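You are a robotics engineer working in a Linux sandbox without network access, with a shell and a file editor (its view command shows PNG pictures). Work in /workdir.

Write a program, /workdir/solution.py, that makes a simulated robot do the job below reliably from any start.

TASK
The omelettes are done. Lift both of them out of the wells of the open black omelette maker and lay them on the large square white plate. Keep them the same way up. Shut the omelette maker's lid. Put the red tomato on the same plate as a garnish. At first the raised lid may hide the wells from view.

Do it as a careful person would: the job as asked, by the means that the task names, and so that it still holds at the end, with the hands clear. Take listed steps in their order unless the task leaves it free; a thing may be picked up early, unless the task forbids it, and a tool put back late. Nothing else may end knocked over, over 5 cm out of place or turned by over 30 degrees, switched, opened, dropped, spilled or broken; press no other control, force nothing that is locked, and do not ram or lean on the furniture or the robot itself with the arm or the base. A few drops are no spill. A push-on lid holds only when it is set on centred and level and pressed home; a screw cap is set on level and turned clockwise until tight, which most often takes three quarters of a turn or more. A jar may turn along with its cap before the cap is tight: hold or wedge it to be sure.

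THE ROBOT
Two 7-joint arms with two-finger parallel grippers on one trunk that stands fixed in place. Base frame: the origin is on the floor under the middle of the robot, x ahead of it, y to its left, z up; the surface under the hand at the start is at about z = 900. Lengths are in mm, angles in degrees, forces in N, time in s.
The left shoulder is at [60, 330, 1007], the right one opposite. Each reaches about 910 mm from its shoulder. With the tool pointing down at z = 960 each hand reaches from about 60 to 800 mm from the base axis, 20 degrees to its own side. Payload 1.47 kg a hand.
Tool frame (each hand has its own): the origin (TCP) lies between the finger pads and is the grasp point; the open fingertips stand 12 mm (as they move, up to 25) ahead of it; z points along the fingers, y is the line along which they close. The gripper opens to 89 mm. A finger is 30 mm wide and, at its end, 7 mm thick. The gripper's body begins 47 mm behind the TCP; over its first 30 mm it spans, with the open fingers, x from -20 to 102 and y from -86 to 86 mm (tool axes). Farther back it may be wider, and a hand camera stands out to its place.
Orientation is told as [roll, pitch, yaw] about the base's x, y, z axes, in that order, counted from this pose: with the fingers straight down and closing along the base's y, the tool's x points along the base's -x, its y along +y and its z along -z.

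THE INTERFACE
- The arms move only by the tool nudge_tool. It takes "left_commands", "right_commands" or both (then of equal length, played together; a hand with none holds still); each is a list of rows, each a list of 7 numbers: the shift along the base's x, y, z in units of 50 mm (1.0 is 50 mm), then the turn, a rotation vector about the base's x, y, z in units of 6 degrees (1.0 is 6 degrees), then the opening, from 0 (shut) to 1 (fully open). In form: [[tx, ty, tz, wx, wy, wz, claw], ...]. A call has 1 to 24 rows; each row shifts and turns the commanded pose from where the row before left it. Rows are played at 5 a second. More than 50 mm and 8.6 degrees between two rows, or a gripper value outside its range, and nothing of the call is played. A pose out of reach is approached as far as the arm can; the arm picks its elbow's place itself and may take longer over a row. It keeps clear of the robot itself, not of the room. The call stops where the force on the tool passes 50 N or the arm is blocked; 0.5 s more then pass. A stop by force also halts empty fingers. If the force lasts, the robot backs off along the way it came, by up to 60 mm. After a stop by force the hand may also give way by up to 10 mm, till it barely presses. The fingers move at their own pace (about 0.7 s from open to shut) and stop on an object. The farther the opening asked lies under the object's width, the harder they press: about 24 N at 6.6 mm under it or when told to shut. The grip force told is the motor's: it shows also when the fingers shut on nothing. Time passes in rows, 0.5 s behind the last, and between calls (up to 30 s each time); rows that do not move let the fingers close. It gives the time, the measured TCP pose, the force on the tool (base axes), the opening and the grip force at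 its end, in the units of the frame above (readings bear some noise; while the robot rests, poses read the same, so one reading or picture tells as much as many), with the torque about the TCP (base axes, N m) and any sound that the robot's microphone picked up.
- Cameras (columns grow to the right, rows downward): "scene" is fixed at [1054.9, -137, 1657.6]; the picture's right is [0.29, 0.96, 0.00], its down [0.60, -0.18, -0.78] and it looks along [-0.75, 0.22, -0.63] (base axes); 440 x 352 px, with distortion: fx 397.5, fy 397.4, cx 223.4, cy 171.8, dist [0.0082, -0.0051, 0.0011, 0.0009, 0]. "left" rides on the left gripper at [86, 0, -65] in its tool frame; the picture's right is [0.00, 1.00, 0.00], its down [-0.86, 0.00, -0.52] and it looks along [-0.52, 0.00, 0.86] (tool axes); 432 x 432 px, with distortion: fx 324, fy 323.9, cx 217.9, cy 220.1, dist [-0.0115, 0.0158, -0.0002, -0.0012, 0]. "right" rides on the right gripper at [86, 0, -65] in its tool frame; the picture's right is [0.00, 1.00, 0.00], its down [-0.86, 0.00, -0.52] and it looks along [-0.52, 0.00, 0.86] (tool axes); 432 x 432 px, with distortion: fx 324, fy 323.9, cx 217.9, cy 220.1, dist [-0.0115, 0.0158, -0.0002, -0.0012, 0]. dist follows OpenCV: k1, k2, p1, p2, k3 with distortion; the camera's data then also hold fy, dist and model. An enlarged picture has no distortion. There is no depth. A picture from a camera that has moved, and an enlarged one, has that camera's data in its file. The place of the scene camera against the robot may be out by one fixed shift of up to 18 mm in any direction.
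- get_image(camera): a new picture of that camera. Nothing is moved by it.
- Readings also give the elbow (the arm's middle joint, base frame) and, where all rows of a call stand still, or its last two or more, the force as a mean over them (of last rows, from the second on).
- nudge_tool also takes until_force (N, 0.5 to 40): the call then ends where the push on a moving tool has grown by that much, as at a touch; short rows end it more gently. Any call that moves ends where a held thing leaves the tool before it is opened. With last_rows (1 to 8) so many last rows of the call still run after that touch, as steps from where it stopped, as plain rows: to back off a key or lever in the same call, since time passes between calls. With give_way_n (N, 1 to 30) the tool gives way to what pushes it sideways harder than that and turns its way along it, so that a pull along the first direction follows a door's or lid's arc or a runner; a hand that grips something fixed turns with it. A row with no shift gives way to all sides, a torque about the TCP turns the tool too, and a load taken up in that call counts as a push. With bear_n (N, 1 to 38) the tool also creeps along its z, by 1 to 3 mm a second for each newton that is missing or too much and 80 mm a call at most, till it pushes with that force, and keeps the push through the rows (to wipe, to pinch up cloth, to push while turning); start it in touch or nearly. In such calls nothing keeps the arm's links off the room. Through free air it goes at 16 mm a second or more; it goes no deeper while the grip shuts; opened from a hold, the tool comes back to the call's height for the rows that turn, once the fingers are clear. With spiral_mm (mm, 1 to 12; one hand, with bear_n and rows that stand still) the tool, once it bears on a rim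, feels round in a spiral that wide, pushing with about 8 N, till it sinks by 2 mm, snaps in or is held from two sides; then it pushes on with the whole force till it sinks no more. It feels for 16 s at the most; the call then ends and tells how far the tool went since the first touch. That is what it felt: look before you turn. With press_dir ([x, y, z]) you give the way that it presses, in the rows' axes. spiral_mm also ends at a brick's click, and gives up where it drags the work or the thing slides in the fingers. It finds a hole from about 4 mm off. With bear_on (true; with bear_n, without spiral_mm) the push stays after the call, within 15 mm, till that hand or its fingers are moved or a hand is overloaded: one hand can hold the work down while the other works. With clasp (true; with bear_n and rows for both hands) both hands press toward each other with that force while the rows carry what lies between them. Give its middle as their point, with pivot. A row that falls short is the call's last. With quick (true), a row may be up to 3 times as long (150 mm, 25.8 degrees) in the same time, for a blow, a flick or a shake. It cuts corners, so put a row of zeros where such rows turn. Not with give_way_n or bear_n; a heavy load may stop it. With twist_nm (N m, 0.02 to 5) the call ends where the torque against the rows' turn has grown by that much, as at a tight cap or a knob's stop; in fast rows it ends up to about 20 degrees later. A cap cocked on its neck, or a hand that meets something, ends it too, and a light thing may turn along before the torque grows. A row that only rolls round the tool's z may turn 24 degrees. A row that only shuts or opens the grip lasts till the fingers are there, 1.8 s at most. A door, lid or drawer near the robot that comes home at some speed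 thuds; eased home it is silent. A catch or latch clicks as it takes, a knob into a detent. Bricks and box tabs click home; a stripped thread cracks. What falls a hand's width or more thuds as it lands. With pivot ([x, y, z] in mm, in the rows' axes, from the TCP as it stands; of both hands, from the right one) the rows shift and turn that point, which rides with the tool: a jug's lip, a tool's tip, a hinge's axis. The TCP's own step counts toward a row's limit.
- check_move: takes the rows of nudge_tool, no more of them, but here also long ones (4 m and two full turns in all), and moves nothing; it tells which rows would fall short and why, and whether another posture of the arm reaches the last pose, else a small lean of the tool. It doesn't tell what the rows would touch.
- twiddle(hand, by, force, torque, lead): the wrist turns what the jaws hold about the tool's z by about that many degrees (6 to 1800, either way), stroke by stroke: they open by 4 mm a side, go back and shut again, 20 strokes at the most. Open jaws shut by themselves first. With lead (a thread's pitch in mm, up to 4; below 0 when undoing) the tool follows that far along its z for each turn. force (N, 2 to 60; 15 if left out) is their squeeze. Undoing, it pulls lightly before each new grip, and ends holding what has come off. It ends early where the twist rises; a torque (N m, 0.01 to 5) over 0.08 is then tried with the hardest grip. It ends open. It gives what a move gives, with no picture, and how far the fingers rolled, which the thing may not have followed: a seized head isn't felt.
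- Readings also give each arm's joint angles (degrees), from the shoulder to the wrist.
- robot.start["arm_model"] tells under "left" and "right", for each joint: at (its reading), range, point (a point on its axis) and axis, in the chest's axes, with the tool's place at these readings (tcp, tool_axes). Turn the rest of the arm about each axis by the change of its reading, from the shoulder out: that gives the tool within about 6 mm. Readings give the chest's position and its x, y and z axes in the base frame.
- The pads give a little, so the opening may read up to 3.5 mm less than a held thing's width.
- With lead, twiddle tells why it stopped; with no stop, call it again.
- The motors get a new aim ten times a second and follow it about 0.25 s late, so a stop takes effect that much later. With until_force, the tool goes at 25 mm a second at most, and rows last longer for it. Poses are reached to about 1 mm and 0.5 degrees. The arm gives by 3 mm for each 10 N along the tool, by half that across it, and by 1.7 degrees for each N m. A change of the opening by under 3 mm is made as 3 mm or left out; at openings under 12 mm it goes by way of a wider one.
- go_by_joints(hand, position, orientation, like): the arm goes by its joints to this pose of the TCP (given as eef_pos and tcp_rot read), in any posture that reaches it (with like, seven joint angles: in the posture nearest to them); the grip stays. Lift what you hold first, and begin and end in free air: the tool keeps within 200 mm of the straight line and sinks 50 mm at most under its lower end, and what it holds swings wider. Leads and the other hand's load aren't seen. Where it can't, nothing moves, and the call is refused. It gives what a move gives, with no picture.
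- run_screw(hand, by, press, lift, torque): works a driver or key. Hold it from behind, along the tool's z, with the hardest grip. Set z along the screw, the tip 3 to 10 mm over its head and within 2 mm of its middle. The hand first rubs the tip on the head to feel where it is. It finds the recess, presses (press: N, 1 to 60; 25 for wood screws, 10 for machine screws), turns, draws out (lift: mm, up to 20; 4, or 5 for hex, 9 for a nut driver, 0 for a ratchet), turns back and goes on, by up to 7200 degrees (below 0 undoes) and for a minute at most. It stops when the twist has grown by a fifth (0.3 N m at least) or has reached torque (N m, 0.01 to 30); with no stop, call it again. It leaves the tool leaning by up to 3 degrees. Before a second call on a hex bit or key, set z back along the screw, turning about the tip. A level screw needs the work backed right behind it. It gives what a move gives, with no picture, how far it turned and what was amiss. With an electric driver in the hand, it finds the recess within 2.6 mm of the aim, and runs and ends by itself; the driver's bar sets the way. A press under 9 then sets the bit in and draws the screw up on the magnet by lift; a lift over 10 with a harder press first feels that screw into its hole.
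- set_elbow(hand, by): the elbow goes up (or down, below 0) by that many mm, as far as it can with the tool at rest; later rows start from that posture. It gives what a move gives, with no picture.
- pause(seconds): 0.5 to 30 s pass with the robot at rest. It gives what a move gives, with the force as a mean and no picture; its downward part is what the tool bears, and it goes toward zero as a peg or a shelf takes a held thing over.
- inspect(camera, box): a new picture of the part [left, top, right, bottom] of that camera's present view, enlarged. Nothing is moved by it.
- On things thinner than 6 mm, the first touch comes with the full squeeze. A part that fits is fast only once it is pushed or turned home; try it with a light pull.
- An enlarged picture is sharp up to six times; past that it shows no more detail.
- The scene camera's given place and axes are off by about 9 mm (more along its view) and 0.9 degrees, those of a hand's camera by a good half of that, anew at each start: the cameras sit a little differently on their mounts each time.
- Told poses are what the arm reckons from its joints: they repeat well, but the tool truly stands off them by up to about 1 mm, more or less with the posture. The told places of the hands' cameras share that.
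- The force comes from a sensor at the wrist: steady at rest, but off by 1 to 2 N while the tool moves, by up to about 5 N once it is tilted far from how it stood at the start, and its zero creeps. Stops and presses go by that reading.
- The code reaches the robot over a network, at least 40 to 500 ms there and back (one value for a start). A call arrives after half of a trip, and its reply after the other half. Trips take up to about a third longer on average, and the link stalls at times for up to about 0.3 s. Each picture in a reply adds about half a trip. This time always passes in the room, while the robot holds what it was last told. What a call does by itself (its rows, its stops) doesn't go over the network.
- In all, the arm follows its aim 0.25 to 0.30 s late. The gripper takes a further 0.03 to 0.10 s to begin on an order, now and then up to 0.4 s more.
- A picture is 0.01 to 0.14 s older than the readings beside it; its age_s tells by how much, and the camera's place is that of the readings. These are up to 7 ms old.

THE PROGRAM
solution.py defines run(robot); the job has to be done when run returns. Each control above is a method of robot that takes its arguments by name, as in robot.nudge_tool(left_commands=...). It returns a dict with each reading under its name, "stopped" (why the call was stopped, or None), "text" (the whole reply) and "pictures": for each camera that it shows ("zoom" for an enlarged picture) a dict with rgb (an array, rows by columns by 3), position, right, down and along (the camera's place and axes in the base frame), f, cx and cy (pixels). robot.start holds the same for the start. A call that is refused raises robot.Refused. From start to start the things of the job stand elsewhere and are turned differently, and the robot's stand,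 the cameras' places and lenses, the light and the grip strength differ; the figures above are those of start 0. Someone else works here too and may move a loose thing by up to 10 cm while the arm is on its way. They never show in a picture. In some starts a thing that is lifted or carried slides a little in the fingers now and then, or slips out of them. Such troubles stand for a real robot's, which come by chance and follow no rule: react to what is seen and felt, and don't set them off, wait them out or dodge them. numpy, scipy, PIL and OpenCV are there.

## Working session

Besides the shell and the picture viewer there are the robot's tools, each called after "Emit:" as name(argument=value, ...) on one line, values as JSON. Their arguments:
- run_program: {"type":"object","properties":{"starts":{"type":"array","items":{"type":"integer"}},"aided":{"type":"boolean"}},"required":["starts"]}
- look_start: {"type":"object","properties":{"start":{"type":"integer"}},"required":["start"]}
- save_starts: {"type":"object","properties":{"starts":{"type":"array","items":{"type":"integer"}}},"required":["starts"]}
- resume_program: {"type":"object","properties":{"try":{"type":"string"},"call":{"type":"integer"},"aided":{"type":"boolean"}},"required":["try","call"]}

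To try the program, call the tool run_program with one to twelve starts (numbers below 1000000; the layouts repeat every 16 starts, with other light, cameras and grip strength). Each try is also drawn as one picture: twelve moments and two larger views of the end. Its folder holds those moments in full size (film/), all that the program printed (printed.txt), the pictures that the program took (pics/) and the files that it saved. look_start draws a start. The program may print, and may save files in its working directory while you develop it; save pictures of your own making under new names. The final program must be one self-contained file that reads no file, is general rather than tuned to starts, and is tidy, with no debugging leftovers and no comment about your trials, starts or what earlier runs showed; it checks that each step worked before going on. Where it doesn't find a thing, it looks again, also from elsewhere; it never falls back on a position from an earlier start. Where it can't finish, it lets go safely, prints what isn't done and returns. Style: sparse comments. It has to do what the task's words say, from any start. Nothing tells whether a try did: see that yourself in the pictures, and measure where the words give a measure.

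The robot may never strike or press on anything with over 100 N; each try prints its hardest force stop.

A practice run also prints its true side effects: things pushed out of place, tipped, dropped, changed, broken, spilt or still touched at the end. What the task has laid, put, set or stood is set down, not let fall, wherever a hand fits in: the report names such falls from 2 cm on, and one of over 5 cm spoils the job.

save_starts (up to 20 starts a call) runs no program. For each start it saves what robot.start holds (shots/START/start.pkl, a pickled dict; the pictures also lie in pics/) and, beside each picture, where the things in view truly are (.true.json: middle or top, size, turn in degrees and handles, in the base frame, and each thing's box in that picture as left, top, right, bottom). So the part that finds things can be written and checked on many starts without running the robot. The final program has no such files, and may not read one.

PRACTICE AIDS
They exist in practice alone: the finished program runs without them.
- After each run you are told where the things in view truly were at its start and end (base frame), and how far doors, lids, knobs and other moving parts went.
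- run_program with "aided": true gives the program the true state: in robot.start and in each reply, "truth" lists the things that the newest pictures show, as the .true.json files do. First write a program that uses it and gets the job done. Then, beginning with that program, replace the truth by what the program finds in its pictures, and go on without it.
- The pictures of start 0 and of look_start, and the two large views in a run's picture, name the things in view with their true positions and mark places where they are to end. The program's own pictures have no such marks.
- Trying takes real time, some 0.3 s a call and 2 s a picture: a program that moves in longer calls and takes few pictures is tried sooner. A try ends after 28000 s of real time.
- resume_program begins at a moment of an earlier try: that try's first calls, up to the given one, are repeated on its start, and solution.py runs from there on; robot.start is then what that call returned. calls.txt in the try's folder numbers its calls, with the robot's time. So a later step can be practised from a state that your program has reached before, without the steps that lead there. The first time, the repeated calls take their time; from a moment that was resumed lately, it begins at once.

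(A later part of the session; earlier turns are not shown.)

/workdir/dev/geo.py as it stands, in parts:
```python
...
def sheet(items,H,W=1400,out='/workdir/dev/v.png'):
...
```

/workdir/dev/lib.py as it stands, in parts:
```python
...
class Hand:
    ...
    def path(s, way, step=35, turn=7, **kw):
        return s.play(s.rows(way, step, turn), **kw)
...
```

Emit:
run_program(starts=[115,116,117,118,119,120,121,122,123,124,125,126])

```text
start 115: the program ran to its end; ended at 204 s after 109 calls; force stops 0; side effects: none; picture: runs/053_start115/film.png
truly, at the start (base frame, mm): omelette middle [625.0, 112.0, 948.0]; square dinner plate middle [496.0, -84.0, 915.0], turned 89.0 degrees; omelette middle [648.0, 212.0, 948.0]; omelette maker lid middle [539.0, 184.0, 1038.0], turned to 99.0 degrees (shut 0.0, open 99.0); tomato middle [438.0, -264.0, 934.0]; omelette maker switch middle [519.0, 188.0, 1032.0], turned to -11.0 degrees (shut -11.0, open 11.0); spinach leaf middle [596.0, -227.0, 979.0], turned -167.0 degrees; spinach leaf middle [609.0, -234.0, 975.0], turned -8.0 degrees; spinach leaf middle [603.0, -229.0, 954.0], turned 68.0 degrees
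truly, at the end (base frame, mm): omelette middle [509.0, -123.0, 919.0]; square dinner plate middle [496.0, -84.0, 915.0], turned 89.0 degrees; omelette middle [508.0, -49.0, 919.0]; omelette maker lid middle [652.0, 159.0, 970.0], turned to -0.0 degrees (shut 0.0, open 99.0); tomato middle [447.0, -92.0, 942.0]; small whisk middle [477.0, -429.0, 982.0], turned 91.0 degrees; measuring jug middle [497.0, -415.0, 941.0], turned -112.0 degrees; spinach leaf middle [596.0, -227.0, 979.0], turned -167.0 degrees; spinach leaf middle [621.0, -265.0, 984.0], turned 131.0 degrees; spinach leaf middle [604.0, -253.0, 968.0], turned -20.0 degrees; spinach leaf middle [609.0, -234.0, 975.0], turned -8.0 degrees; omelette maker switch middle [650.0, 160.0, 991.0], turned to -11.0 degrees (shut -11.0, open 11.0); spinach leaf middle [603.0, -229.0, 954.0], turned 68.0 degrees; spinach leaf middle [616.0, -280.0, 958.0], turned 164.0 degrees; spinach leaf middle [639.0, -276.0, 977.0], turned 142.0 degrees; spinach leaf middle [632.0, -293.0, 970.0], turned 97.0 degrees
truly, parts that move: omelette maker lid turns from 0 (shut) to 99 (open) degrees: 99 at the start, -0 to 99 on the way, -0 at the end; omelette maker switch turns from -11 (shut) to 11 (open) degrees: -11 at the start, -11 to -11 on the way, -11 at the end
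Both omelettes and the tomato are on the plate, and the lid is shut.

start 116: the program ran to its end; ended at 223 s after 112 calls; force stops 0; side effects: none; picture: runs/053_start116/film.png
truly, at the start (base frame, mm): omelette middle [575.0, 162.0, 948.0]; square dinner plate middle [446.0, -34.0, 915.0], turned 89.0 degrees; omelette middle [598.0, 262.0, 948.0]; omelette maker lid middle [489.0, 233.0, 1038.0], turned to 99.0 degrees (shut 0.0, open 99.0); tomato middle [352.0, -222.0, 934.0]; omelette maker switch middle [469.0, 238.0, 1032.0], turned to -11.0 degrees (shut -11.0, open 11.0); spinach leaf middle [546.0, -177.0, 979.0], turned -167.0 degrees; omelette maker middle [620.0, 204.0, 933.0], turned 77.0 degrees; spinach leaf middle [559.0, -184.0, 975.0], turned -8.0 degrees; parsley bunch middle [566.0, 443.0, 962.0], turned 90.0 degrees; spinach leaf middle [564.0, -185.0, 970.0], turned -38.0 degrees; spinach leaf middle [571.0, -215.0, 984.0], turned 131.0 degrees; spinach leaf middle [554.0, -203.0, 968.0], turned -20.0 degrees; spinach leaf middle [595.0, -179.0, 988.0], turned -95.0 degrees; spinach leaf middle [553.0, -179.0, 954.0], turned 68.0 degrees
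truly, at the end (base frame, mm): omelette middle [458.0, -71.0, 918.0]; square dinner plate middle [446.0, -34.0, 915.0], turned 89.0 degrees; omelette middle [457.0, 1.0, 919.0]; omelette maker lid middle [606.0, 209.0, 970.0], turned to -0.0 degrees (shut 0.0, open 99.0); tomato middle [396.0, -42.0, 942.0]; small whisk middle [427.0, -379.0, 982.0], turned 91.0 degrees; measuring jug middle [446.0, -365.0, 941.0], turned -112.0 degrees; spinach leaf middle [546.0, -177.0, 979.0], turned -167.0 degrees; spinach leaf middle [571.0, -215.0, 984.0], turned 131.0 degrees; spinach leaf middle [554.0, -203.0, 968.0], turned -20.0 degrees; spinach leaf middle [559.0, -184.0, 975.0], turned -8.0 degrees; spinach leaf middle [553.0, -179.0, 954.0], turned 68.0 degrees; omelette maker switch middle [604.0, 209.0, 991.0], turned to -11.0 degrees (shut -11.0, open 11.0); spinach leaf middle [566.0, -230.0, 958.0], turned 164.0 degrees; spinach leaf middle [589.0, -227.0, 977.0], turned 142.0 degrees; spinach leaf middle [582.0, -244.0, 970.0], turned 97.0 degrees
truly, parts that move: omelette maker lid turns from 0 (shut) to 99 (open) degrees: 99 at the start, -0 to 99 on the way, -0 at the end; omelette maker switch turns from -11 (shut) to 11 (open) degrees: -11 at the start, -11 to -11 on the way, -11 at the end
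Both omelettes and the tomato are on the plate, and the lid is shut.

start 117: the program ran to its end; ended at 204 s after 110 calls; force stops 0; side effects: none; picture: runs/053_start117/film.png
truly, at the start (base frame, mm): omelette middle [625.0, 112.0, 948.0]; square dinner plate middle [495.0, -84.0, 915.0], turned 89.0 degrees; omelette middle [648.0, 212.0, 948.0]; omelette maker lid middle [539.0, 184.0, 1038.0], turned to 99.0 degrees (shut 0.0, open 99.0); tomato middle [415.0, -267.0, 934.0]; omelette maker switch middle [519.0, 188.0, 1032.0], turned to -11.0 degrees (shut -11.0, open 11.0); spinach leaf middle [596.0, -227.0, 979.0], turned -167.0 degrees; spinach leaf middle [609.0, -234.0, 975.0], turned -8.0 degrees
truly, at the end (base frame, mm): omelette middle [514.0, -121.0, 919.0]; square dinner plate middle [496.0, -84.0, 915.0], turned 89.0 degrees; omelette middle [515.0, -48.0, 920.0]; omelette maker lid middle [654.0, 159.0, 970.0], turned to -0.0 degrees (shut 0.0, open 99.0); tomato middle [458.0, -90.0, 942.0]; small whisk middle [477.0, -429.0, 982.0], turned 91.0 degrees; measuring jug middle [497.0, -415.0, 941.0], turned -112.0 degrees; spinach leaf middle [596.0, -227.0, 979.0], turned -167.0 degrees; spinach leaf middle [621.0, -265.0, 984.0], turned 131.0 degrees; spinach leaf middle [604.0, -253.0, 968.0], turned -20.0 degrees; spinach leaf middle [609.0, -234.0, 975.0], turned -8.0 degrees; spinach leaf middle [603.0, -229.0, 954.0], turned 68.0 degrees; omelette maker switch middle [652.0, 160.0, 991.0], turned to -11.0 degrees (shut -11.0, open 11.0); spinach leaf middle [616.0, -280.0, 958.0], turned 164.0 degrees; spinach leaf middle [639.0, -276.0, 977.0], turned 142.0 degrees; spinach leaf middle [632.0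, -293.0, 970.0], turned 97.0 degrees
truly, parts that move: omelette maker lid turns from 0 (shut) to 99 (open) degrees: 99 at the start, -0 to 99 on the way, -0 at the end; omelette maker switch turns from -11 (shut) to 11 (open) degrees: -11 at the start, -11 to -11 on the way, -11 at the end
Both omelettes and the tomato are on the plate, and the lid is shut.

start 118: the program ran to its end; ended at 212 s after 113 calls; force stops 0; side effects: none; picture: runs/053_start118/film.png
truly, at the start (base frame, mm): omelette middle [625.0, 162.0, 948.0]; square dinner plate middle [496.0, -34.0, 915.0], turned 90.0 degrees; omelette middle [648.0, 262.0, 948.0]; omelette maker lid middle [539.0, 234.0, 1038.0], turned to 99.0 degrees (shut 0.0, open 99.0); tomato middle [401.0, -214.0, 934.0]; omelette maker switch middle [519.0, 238.0, 1032.0], turned to -11.0 degrees (shut -11.0, open 11.0); spinach leaf middle [596.0, -177.0, 979.0], turned -167.0 degrees; spinach leaf middle [609.0, -184.0, 975.0], turned -8.0 degrees; spinach leaf middle [604.0, -203.0, 968.0], turned -20.0 degrees; spinach leaf middle [603.0, -179.0, 954.0], turned 68.0 degrees; spinach leaf middle [614.0, -185.0, 970.0], turned -38.0 degrees; spinach leaf middle [621.0, -215.0, 984.0], turned 131.0 degrees; spinach leaf middle [628.0, -153.0, 958.0], turned -119.0 degrees; spinach leaf middle [645.0, -179.0, 988.0], turned -95.0 degrees
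truly, at the end (base frame, mm): omelette middle [513.0, -70.0, 919.0]; square dinner plate middle [496.0, -34.0, 915.0], turned 90.0 degrees; omelette middle [514.0, 3.0, 920.0]; omelette maker lid middle [656.0, 209.0, 970.0], turned to -0.0 degrees (shut 0.0, open 99.0); tomato middle [453.0, -31.0, 942.0]; small whisk middle [477.0, -379.0, 982.0], turned 91.0 degrees; measuring jug middle [497.0, -365.0, 941.0], turned -112.0 degrees; spinach leaf middle [596.0, -177.0, 979.0], turned -167.0 degrees; spinach leaf middle [621.0, -215.0, 984.0], turned 131.0 degrees; spinach leaf middle [604.0, -203.0, 968.0], turned -20.0 degrees; spinach leaf middle [609.0, -184.0, 975.0], turned -8.0 degrees; spinach leaf middle [603.0, -179.0, 954.0], turned 68.0 degrees; omelette maker switch middle [654.0, 209.0, 991.0], turned to -11.0 degrees (shut -11.0, open 11.0); spinach leaf middle [616.0, -230.0, 958.0], turned 164.0 degrees; spinach leaf middle [639.0, -226.0, 977.0], turned 142.0 degrees; spinach leaf middle [632.0, -243.0, 970.0], turned 97.0 degrees
truly, parts that move: omelette maker lid turns from 0 (shut) to 99 (open) degrees: 99 at the start, -0 to 99 on the way, -0 at the end; omelette maker switch turns from -11 (shut) to 11 (open) degrees: -11 at the start, -11 to -11 on the way, -11 at the end
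Both omelettes and the tomato are on the plate, and the lid is shut.

start 119: the program ran to its end; ended at 181 s after 109 calls; force stops 0; side effects: none; picture: runs/053_start119/film.png
truly, at the start (base frame, mm): omelette middle [625.0, 62.0, 948.0]; square dinner plate middle [500.0, -136.0, 915.0], turned 87.0 degrees; omelette middle [648.0, 162.0, 948.0]; omelette maker lid middle [539.0, 133.0, 1038.0], turned to 99.0 degrees (shut 0.0, open 99.0); tomato middle [417.0, -303.0, 934.0]; omelette maker switch middle [519.0, 138.0, 1032.0], turned to -11.0 degrees (shut -11.0, open 11.0)
truly, at the end (base frame, mm): omelette middle [511.0, -172.0, 919.0]; square dinner plate middle [500.0, -136.0, 915.0], turned 87.0 degrees; omelette middle [513.0, -99.0, 919.0]; omelette maker lid middle [655.0, 108.0, 970.0], turned to -0.0 degrees (shut 0.0, open 99.0); tomato middle [450.0, -142.0, 942.0]; small whisk middle [477.0, -479.0, 982.0], turned 91.0 degrees; measuring jug middle [496.0, -465.0, 941.0], turned -112.0 degrees; spinach leaf middle [596.0, -277.0, 979.0], turned -167.0 degrees; spinach leaf middle [621.0, -315.0, 984.0], turned 131.0 degrees; spinach leaf middle [604.0, -303.0, 968.0], turned -20.0 degrees; spinach leaf middle [609.0, -284.0, 975.0], turned -8.0 degrees; spinach leaf middle [603.0, -279.0, 954.0], turned 68.0 degrees; omelette maker switch middle [653.0, 109.0, 991.0], turned to -11.0 degrees (shut -11.0, open 11.0); spinach leaf middle [616.0, -330.0, 958.0], turned 164.0 degrees; spinach leaf middle [639.0, -327.0, 977.0], turned 142.0 degrees; spinach leaf middle [632.0, -344.0, 970.0], turned 97.0 degrees
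truly, parts that move: omelette maker lid turns from 0 (shut) to 99 (open) degrees: 99 at the start, -0 to 99 on the way, -0 at the end; omelette maker switch turns from -11 (shut) to 11 (open) degrees: -11 at the start, -11 to -11 on the way, -11 at the end
Both omelettes and the tomato are on the plate, and the lid is shut.

start 120: the program ran to its end; ended at 185 s after 109 calls; force stops 0; side effects: none; picture: runs/053_start120/film.png
truly, at the start (base frame, mm): omelette middle [575.0, 112.0, 948.0]; square dinner plate middle [450.0, -86.0, 915.0], turned 87.0 degrees; omelette middle [598.0, 212.0, 948.0]; omelette maker lid middle [489.0, 184.0, 1038.0], turned to 99.0 degrees (shut 0.0, open 99.0); tomato middle [363.0, -259.0, 934.0]; omelette maker switch middle [469.0, 188.0, 1032.0], turned to -11.0 degrees (shut -11.0, open 11.0); spinach leaf middle [546.0, -227.0, 979.0], turned -167.0 degrees; spinach leaf middle [559.0, -234.0, 975.0], turned -8.0 degrees; spinach leaf middle [564.0, -235.0, 970.0], turned -38.0 degrees; spinach leaf middle [553.0, -229.0, 954.0], turned 68.0 degrees; omelette maker middle [620.0, 154.0, 933.0], turned 77.0 degrees; parsley bunch middle [565.0, 393.0, 962.0], turned 90.0 degrees; spinach leaf middle [554.0, -253.0, 968.0], turned -20.0 degrees; spinach leaf middle [578.0, -203.0, 958.0], turned -119.0 degrees; spinach leaf middle [595.0, -229.0, 988.0], turned -95.0 degrees; spinach leaf middle [571.0, -265.0, 984.0], turned 131.0 degrees
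truly, at the end (base frame, mm): omelette middle [466.0, -124.0, 919.0]; square dinner plate middle [450.0, -85.0, 915.0], turned 87.0 degrees; omelette middle [468.0, -51.0, 920.0]; omelette maker lid middle [604.0, 159.0, 970.0], turned to -0.0 degrees (shut 0.0, open 99.0); tomato middle [406.0, -92.0, 942.0]; small whisk middle [427.0, -429.0, 982.0], turned 91.0 degrees; measuring jug middle [447.0, -415.0, 941.0], turned -112.0 degrees; spinach leaf middle [546.0, -227.0, 979.0], turned -167.0 degrees; spinach leaf middle [571.0, -265.0, 984.0], turned 131.0 degrees; spinach leaf middle [554.0, -253.0, 968.0], turned -20.0 degrees; spinach leaf middle [559.0, -234.0, 975.0], turned -8.0 degrees; omelette maker switch middle [602.0, 160.0, 991.0], turned to -11.0 degrees (shut -11.0, open 11.0); spinach leaf middle [553.0, -229.0, 954.0], turned 68.0 degrees; spinach leaf middle [566.0, -280.0, 958.0], turned 164.0 degrees; spinach leaf middle [589.0, -277.0, 977.0], turned 142.0 degrees; spinach leaf middle [582.0, -293.0, 970.0], turned 97.0 degrees
truly, parts that move: omelette maker lid turns from 0 (shut) to 99 (open) degrees: 99 at the start, -0 to 99 on the way, -0 at the end; omelette maker switch turns from -11 (shut) to 11 (open) degrees: -11 at the start, -11 to -11 on the way, -11 at the end
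Both omelettes and the tomato are on the plate, and the lid is shut.

start 121: the program ran to its end; ended at 191 s after 112 calls; force stops 0; side effects: none; picture: runs/053_start121/film.png
truly, at the start (base frame, mm): omelette middle [575.0, 112.0, 948.0]; square dinner plate middle [446.0, -84.0, 915.0], turned 89.0 degrees; omelette middle [598.0, 212.0, 948.0]; omelette maker lid middle [489.0, 184.0, 1038.0], turned to 99.0 degrees (shut 0.0, open 99.0); tomato middle [353.0, -263.0, 934.0]; omelette maker switch middle [469.0, 188.0, 1032.0], turned to -11.0 degrees (shut -11.0, open 11.0); spinach leaf middle [546.0, -227.0, 979.0], turned -167.0 degrees; spinach leaf middle [559.0, -234.0, 975.0], turned -8.0 degrees; spinach leaf middle [564.0, -235.0, 970.0], turned -38.0 degrees; spinach leaf middle [553.0, -229.0, 954.0], turned 68.0 degrees; spinach leaf middle [554.0, -253.0, 968.0], turned -20.0 degrees; spinach leaf middle [571.0, -265.0, 984.0], turned 131.0 degrees; spinach leaf middle [595.0, -229.0, 988.0], turned -95.0 degrees; spinach leaf middle [578.0, -203.0, 958.0], turned -119.0 degrees; spinach leaf middle [588.0, -239.0, 978.0], turned -87.0 degrees; spinach leaf middle [599.0, -209.0, 971.0], turned 100.0 degrees
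truly, at the end (base frame, mm): omelette middle [460.0, -122.0, 919.0]; square dinner plate middle [446.0, -84.0, 915.0], turned 89.0 degrees; omelette middle [463.0, -49.0, 920.0]; omelette maker lid middle [604.0, 161.0, 970.0], turned to -0.0 degrees (shut 0.0, open 99.0); tomato middle [406.0, -93.0, 942.0]; small whisk middle [427.0, -429.0, 982.0], turned 91.0 degrees; measuring jug middle [447.0, -415.0, 941.0], turned -112.0 degrees; spinach leaf middle [546.0, -227.0, 979.0], turned -167.0 degrees; spinach leaf middle [571.0, -265.0, 984.0], turned 131.0 degrees; spinach leaf middle [554.0, -253.0, 968.0], turned -20.0 degrees; spinach leaf middle [559.0, -234.0, 975.0], turned -8.0 degrees; spinach leaf middle [553.0, -229.0, 954.0], turned 68.0 degrees; omelette maker switch middle [602.0, 162.0, 991.0], turned to -11.0 degrees (shut -11.0, open 11.0); spinach leaf middle [566.0, -280.0, 958.0], turned 164.0 degrees; spinach leaf middle [589.0, -277.0, 977.0], turned 142.0 degrees; spinach leaf middle [582.0, -293.0, 970.0], turned 97.0 degrees
truly, parts that move: omelette maker lid turns from 0 (shut) to 99 (open) degrees: 99 at the start, -0 to 99 on the way, -0 at the end; omelette maker switch turns from -11 (shut) to 11 (open) degrees: -11 at the start, -11 to -11 on the way, -11 at the end
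Both omelettes and the tomato are on the plate, and the lid is shut.

start 122: the program ran to its end; ended at 201 s after 110 calls; force stops 0; side effects: none; picture: runs/053_start122/film.png
truly, at the start (base frame, mm): omelette middle [625.0, 112.0, 948.0]; square dinner plate middle [496.0, -84.0, 915.0], turned 90.0 degrees; omelette middle [648.0, 212.0, 948.0]; omelette maker lid middle [539.0, 184.0, 1038.0], turned to 99.0 degrees (shut 0.0, open 99.0); tomato middle [449.0, -275.0, 934.0]; omelette maker switch middle [519.0, 188.0, 1032.0], turned to -11.0 degrees (shut -11.0, open 11.0); spinach leaf middle [596.0, -227.0, 979.0], turned -167.0 degrees; spinach leaf middle [609.0, -234.0, 975.0], turned -8.0 degrees
truly, at the end (base frame, mm): omelette middle [516.0, -118.0, 919.0]; square dinner plate middle [497.0, -83.0, 915.0], turned 90.0 degrees; omelette middle [516.0, -47.0, 920.0]; omelette maker lid middle [656.0, 160.0, 970.0], turned to -0.0 degrees (shut 0.0, open 99.0); tomato middle [459.0, -88.0, 942.0]; small whisk middle [477.0, -429.0, 982.0], turned 91.0 degrees; measuring jug middle [497.0, -415.0, 941.0], turned -112.0 degrees; spinach leaf middle [596.0, -227.0, 979.0], turned -167.0 degrees; spinach leaf middle [621.0, -265.0, 984.0], turned 131.0 degrees; spinach leaf middle [604.0, -253.0, 968.0], turned -20.0 degrees; spinach leaf middle [609.0, -234.0, 975.0], turned -8.0 degrees; spinach leaf middle [603.0, -229.0, 954.0], turned 68.0 degrees; omelette maker switch middle [654.0, 161.0, 991.0], turned to -11.0 degrees (shut -11.0, open 11.0); spinach leaf middle [616.0, -280.0, 958.0], turned 164.0 degrees; spinach leaf middle [639.0, -276.0, 977.0], turned 142.0 degrees; spinach leaf middle [632.0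, -293.0, 970.0], turned 97.0 degrees
truly, parts that move: omelette maker lid turns from 0 (shut) to 99 (open) degrees: 99 at the start, -0 to 99 on the way, -0 at the end; omelette maker switch turns from -11 (shut) to 11 (open) degrees: -11 at the start, -11 to -11 on the way, -11 at the end
Both omelettes and the tomato are on the plate, and the lid is shut.

start 123: the program ran to its end; ended at 189 s after 115 calls; force stops 0; side effects: none; picture: runs/053_start123/film.png
truly, at the start (base frame, mm): omelette middle [525.0, 162.0, 948.0]; square dinner plate middle [396.0, -35.0, 915.0], turned 89.0 degrees; omelette middle [548.0, 262.0, 948.0]; omelette maker lid middle [439.0, 233.0, 1038.0], turned to 99.0 degrees (shut 0.0, open 99.0); tomato middle [518.0, -374.0, 934.0]; small whisk middle [377.0, -379.0, 982.0], turned 91.0 degrees; measuring jug middle [396.0, -365.0, 941.0], turned -112.0 degrees; omelette maker switch middle [419.0, 238.0, 1032.0], turned to -11.0 degrees (shut -11.0, open 11.0); spinach leaf middle [521.0, -215.0, 984.0], turned 131.0 degrees; spinach leaf middle [496.0, -177.0, 979.0], turned -167.0 degrees; spinach leaf middle [504.0, -203.0, 968.0], turned -20.0 degrees; spinach leaf middle [532.0, -244.0, 970.0], turned 97.0 degrees; spinach leaf middle [539.0, -227.0, 977.0], turned 142.0 degrees; spinach leaf middle [516.0, -230.0, 958.0], turned 164.0 degrees; spinach leaf middle [509.0, -184.0, 975.0], turned -8.0 degrees; spinach leaf middle [555.0, -231.0, 984.0], turned 132.0 degrees
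truly, at the end (base frame, mm): omelette middle [407.0, -75.0, 919.0]; square dinner plate middle [396.0, -35.0, 915.0], turned 89.0 degrees; omelette middle [409.0, -2.0, 919.0]; omelette maker lid middle [554.0, 210.0, 970.0], turned to -0.0 degrees (shut 0.0, open 99.0); tomato middle [347.0, -44.0, 942.0]; small whisk middle [377.0, -379.0, 982.0], turned 91.0 degrees; measuring jug middle [396.0, -365.0, 941.0], turned -112.0 degrees; spinach leaf middle [496.0, -177.0, 979.0], turned -167.0 degrees; spinach leaf middle [521.0, -215.0, 984.0], turned 131.0 degrees; spinach leaf middle [504.0, -203.0, 968.0], turned -20.0 degrees; spinach leaf middle [509.0, -184.0, 975.0], turned -8.0 degrees; spinach leaf middle [514.0, -185.0, 970.0], turned -38.0 degrees; spinach leaf middle [503.0, -179.0, 954.0], turned 68.0 degrees; omelette maker switch middle [552.0, 210.0, 991.0], turned to -11.0 degrees (shut -11.0, open 11.0); spinach leaf middle [516.0, -230.0, 958.0], turned 164.0 degrees; spinach leaf middle [539.0, -227.0, 977.0], turned 142.0 degrees
truly, parts that move: omelette maker lid turns from 0 (shut) to 99 (open) degrees: 99 at the start, -0 to 99 on the way, -0 at the end; omelette maker switch turns from -11 (shut) to 11 (open) degrees: -11 at the start, -11 to -11 on the way, -11 at the end
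Both omelettes and the tomato are on the plate, and the lid is shut.

start 124: the program ran to its end; ended at 210 s after 111 calls; force stops 0; side effects: none; picture: runs/053_start124/film.png
truly, at the start (base frame, mm): omelette middle [575.0, 162.0, 948.0]; square dinner plate middle [446.0, -34.0, 915.0], turned 89.0 degrees; omelette middle [598.0, 262.0, 948.0]; omelette maker lid middle [489.0, 233.0, 1038.0], turned to 99.0 degrees (shut 0.0, open 99.0); tomato middle [359.0, -222.0, 934.0]; omelette maker switch middle [469.0, 238.0, 1032.0], turned to -11.0 degrees (shut -11.0, open 11.0); spinach leaf middle [546.0, -177.0, 979.0], turned -167.0 degrees; spinach leaf middle [559.0, -184.0, 975.0], turned -8.0 degrees; spinach leaf middle [564.0, -185.0, 970.0], turned -38.0 degrees; spinach leaf middle [554.0, -203.0, 968.0], turned -20.0 degrees; spinach leaf middle [553.0, -179.0, 954.0], turned 68.0 degrees; spinach leaf middle [571.0, -215.0, 984.0], turned 131.0 degrees; spinach leaf middle [595.0, -179.0, 988.0], turned -95.0 degrees; spinach leaf middle [578.0, -153.0, 958.0], turned -119.0 degrees; spinach leaf middle [588.0, -189.0, 978.0], turned -87.0 degrees; spinach leaf middle [598.0, -159.0, 971.0], turned 100.0 degrees
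truly, at the end (base frame, mm): omelette middle [466.0, -71.0, 919.0]; square dinner plate middle [446.0, -34.0, 915.0], turned 89.0 degrees; omelette middle [465.0, 0.0, 919.0]; omelette maker lid middle [604.0, 210.0, 970.0], turned to -0.0 degrees (shut 0.0, open 99.0); tomato middle [402.0, -43.0, 942.0]; small whisk middle [427.0, -379.0, 982.0], turned 91.0 degrees; measuring jug middle [446.0, -365.0, 941.0], turned -112.0 degrees; spinach leaf middle [546.0, -177.0, 979.0], turned -167.0 degrees; spinach leaf middle [571.0, -215.0, 984.0], turned 131.0 degrees; spinach leaf middle [554.0, -203.0, 968.0], turned -20.0 degrees; spinach leaf middle [559.0, -184.0, 975.0], turned -8.0 degrees; omelette maker switch middle [602.0, 211.0, 991.0], turned to -11.0 degrees (shut -11.0, open 11.0); spinach leaf middle [553.0, -179.0, 954.0], turned 68.0 degrees; spinach leaf middle [566.0, -230.0, 958.0], turned 164.0 degrees; spinach leaf middle [589.0, -227.0, 977.0], turned 142.0 degrees; spinach leaf middle [582.0, -244.0, 970.0], turned 97.0 degrees
truly, parts that move: omelette maker lid turns from 0 (shut) to 99 (open) degrees: 99 at the start, -0 to 99 on the way, -0 at the end; omelette maker switch turns from -11 (shut) to 11 (open) degrees: -11 at the start, -11 to -11 on the way, -11 at the end
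Both omelettes and the tomato are on the plate, and the lid is shut.

start 125: the program ran to its end; ended at 208 s after 108 calls; force stops 0; side effects: none; picture: runs/053_start125/film.png
truly, at the start (base frame, mm): omelette middle [625.0, 162.0, 948.0]; square dinner plate middle [496.0, -34.0, 915.0], turned 89.0 degrees; omelette middle [648.0, 262.0, 948.0]; omelette maker lid middle [539.0, 234.0, 1038.0], turned to 99.0 degrees (shut 0.0, open 99.0); tomato middle [425.0, -215.0, 934.0]; omelette maker switch middle [519.0, 238.0, 1032.0], turned to -11.0 degrees (shut -11.0, open 11.0); spinach leaf middle [596.0, -177.0, 979.0], turned -167.0 degrees; spinach leaf middle [609.0, -184.0, 975.0], turned -8.0 degrees; spinach leaf middle [604.0, -203.0, 968.0], turned -20.0 degrees; spinach leaf middle [614.0, -185.0, 970.0], turned -38.0 degrees; spinach leaf middle [603.0, -179.0, 954.0], turned 68.0 degrees; spinach leaf middle [621.0, -215.0, 984.0], turned 131.0 degrees; spinach leaf middle [645.0, -179.0, 988.0], turned -95.0 degrees; spinach leaf middle [628.0, -153.0, 958.0], turned -119.0 degrees
truly, at the end (base frame, mm): omelette middle [512.0, -74.0, 919.0]; square dinner plate middle [496.0, -34.0, 915.0], turned 89.0 degrees; omelette middle [514.0, 0.0, 919.0]; omelette maker lid middle [655.0, 208.0, 970.0], turned to -0.0 degrees (shut 0.0, open 99.0); tomato middle [452.0, -40.0, 942.0]; small whisk middle [477.0, -379.0, 982.0], turned 91.0 degrees; measuring jug middle [497.0, -365.0, 941.0], turned -112.0 degrees; spinach leaf middle [596.0, -177.0, 979.0], turned -167.0 degrees; spinach leaf middle [621.0, -215.0, 984.0], turned 131.0 degrees; spinach leaf middle [604.0, -203.0, 968.0], turned -20.0 degrees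; spinach leaf middle [609.0, -184.0, 975.0], turned -8.0 degrees; spinach leaf middle [603.0, -179.0, 954.0], turned 68.0 degrees; omelette maker switch middle [653.0, 209.0, 991.0], turned to -11.0 degrees (shut -11.0, open 11.0); spinach leaf middle [616.0, -230.0, 958.0], turned 164.0 degrees; spinach leaf middle [639.0, -226.0, 977.0], turned 142.0 degrees; spinach leaf middle [632.0, -243.0, 970.0], turned 97.0 degrees
truly, parts that move: omelette maker lid turns from 0 (shut) to 99 (open) degrees: 99 at the start, -0 to 99 on the way, -0 at the end; omelette maker switch turns from -11 (shut) to 11 (open) degrees: -11 at the start, -11 to -11 on the way, -11 at the end
Both omelettes and the tomato are on the plate, and the lid is shut.

start 126: the program ran to its end; ended at 207 s after 112 calls; force stops 0; side effects: none; picture: runs/053_start126/film.png
truly, at the start (base frame, mm): omelette middle [575.0, 162.0, 948.0]; square dinner plate middle [450.0, -35.0, 915.0], turned 87.0 degrees; omelette middle [598.0, 262.0, 948.0]; omelette maker lid middle [489.0, 234.0, 1038.0], turned to 99.0 degrees (shut 0.0, open 99.0); tomato middle [372.0, -207.0, 934.0]; omelette maker switch middle [469.0, 238.0, 1032.0], turned to -11.0 degrees (shut -11.0, open 11.0); spinach leaf middle [546.0, -177.0, 979.0], turned -167.0 degrees; spinach leaf middle [559.0, -184.0, 975.0], turned -8.0 degrees; spinach leaf middle [564.0, -185.0, 970.0], turned -38.0 degrees; spinach leaf middle [554.0, -203.0, 968.0], turned -20.0 degrees; spinach leaf middle [553.0, -179.0, 954.0], turned 68.0 degrees; spinach leaf middle [571.0, -215.0, 984.0], turned 131.0 degrees; spinach leaf middle [595.0, -179.0, 988.0], turned -95.0 degrees; spinach leaf middle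 [578.0, -153.0, 958.0], turned -119.0 degrees; spinach leaf middle [588.0, -189.0, 978.0], turned -87.0 degrees; spinach leaf middle [599.0, -159.0, 971.0], turned 100.0 degrees
truly, at the end (base frame, mm): omelette middle [464.0, -72.0, 919.0]; square dinner plate middle [450.0, -35.0, 915.0], turned 87.0 degrees; omelette middle [464.0, 0.0, 919.0]; omelette maker lid middle [603.0, 211.0, 970.0], turned to -0.0 degrees (shut 0.0, open 99.0); tomato middle [401.0, -40.0, 942.0]; small whisk middle [427.0, -379.0, 982.0], turned 91.0 degrees; measuring jug middle [447.0, -365.0, 941.0], turned -112.0 degrees; spinach leaf middle [546.0, -177.0, 979.0], turned -167.0 degrees; spinach leaf middle [571.0, -215.0, 984.0], turned 131.0 degrees; spinach leaf middle [554.0, -203.0, 968.0], turned -20.0 degrees; spinach leaf middle [559.0, -184.0, 975.0], turned -8.0 degrees; omelette maker switch middle [601.0, 212.0, 991.0], turned to -11.0 degrees (shut -11.0, open 11.0); spinach leaf middle [553.0, -179.0, 954.0], turned 68.0 degrees; spinach leaf middle [566.0, -230.0, 958.0], turned 164.0 degrees; spinach leaf middle [589.0, -227.0, 977.0], turned 142.0 degrees; spinach leaf middle [582.0, -243.0, 970.0], turned 97.0 degrees
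truly, parts that move: omelette maker lid turns from 0 (shut) to 99 (open) degrees: 99 at the start, -0 to 99 on the way, -0 at the end; omelette maker switch turns from -11 (shut) to 11 (open) degrees: -11 at the start, -11 to -11 on the way, -11 at the end
Both omelettes and the tomato are on the plate, and the lid is shut.
```

```bash
cd /workdir && md5sum solution.py runs/053_start126/solution.py runs/050_start103/solution.py; python - <<'EOF'
import sys,glob,os; sys.path.insert(0,'dev')
from geo import sheet
from PIL import Image; import numpy as np
items=[]
for s in range(115,127):
    f=sorted(glob.glob(f'runs/053_start{s}/pics/*_right.png'))[-1]
    items.append((s,np.array(Image.open(f).convert('RGB'))[90:340,150:400]))
sheet(items,300,1200)
for d in sorted(glob.glob('runs/05[03]_start*')):
    print(d[-3:], ''.join(f.split('_')[-1][0] for f in sorted(glob.glob(d+'/pics/*.png'))[3:]), end=' | ')
EOF
```

```text
00d3370996e4490b8197d77fb3b966d1  solution.py
00d3370996e4490b8197d77fb3b966d1  runs/053_start126/solution.py
00d3370996e4490b8197d77fb3b966d1  runs/050_start103/solution.py
103 rlllllrrlrrlrrrrrlr | 104 rlllllrrlrrlrrrrrlr | 105 rlllllrrlrrlrrrrrlr | 106 rlllllrrlrrlrrrrrrrrrrlr | 107 rrlllllrrlrrlrrrrrrllr | 108 rlllllrrlrrlrrrrrlr | 109 rrrlllllrrlrrlrrrrrlr | 110 rlllllrrlrrlrrrrrlr | 111 rlllllrrlrrlrrrrrlr | 112 rlllllrrlrrlrrrrrlr | 113 rlllllrrlrrlrrrrrlr | 114 rlllllrrlrrlrrrrrlr | 115 rlllllrrlrrlrrrrrlr | 116 rlllllrrlrrlrrrrrlr | 117 rlllllrrlrrlrrrrrlr | 118 rrlllllrrlrrlrrrrrlr | 119 rlllllrrlrrlrrrrrlr | 120 rlllllrrlrrlrrrrrlr | 121 rlllllrrlrrlrrrrrlr | 122 rlllllrrlrrlrrrrrlr | 123 rrlllllrrlrrlrrrrrrlr | 124 rlllllrrlrrlrrrrrlr | 125 rlllllrrlrrlrrrrrlr | 126 rlllllrrlrrlrrrrrlr | 
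```

View /workdir/dev/v.png

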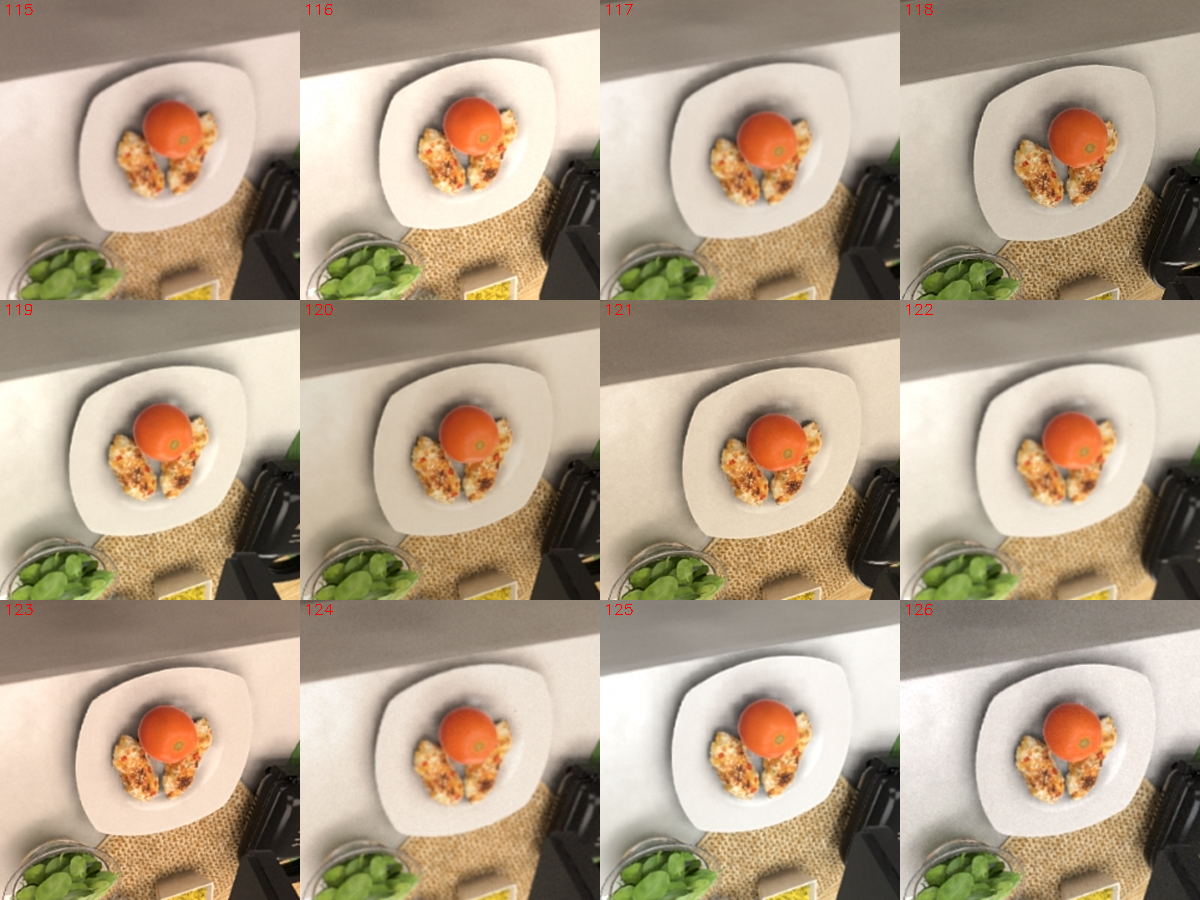

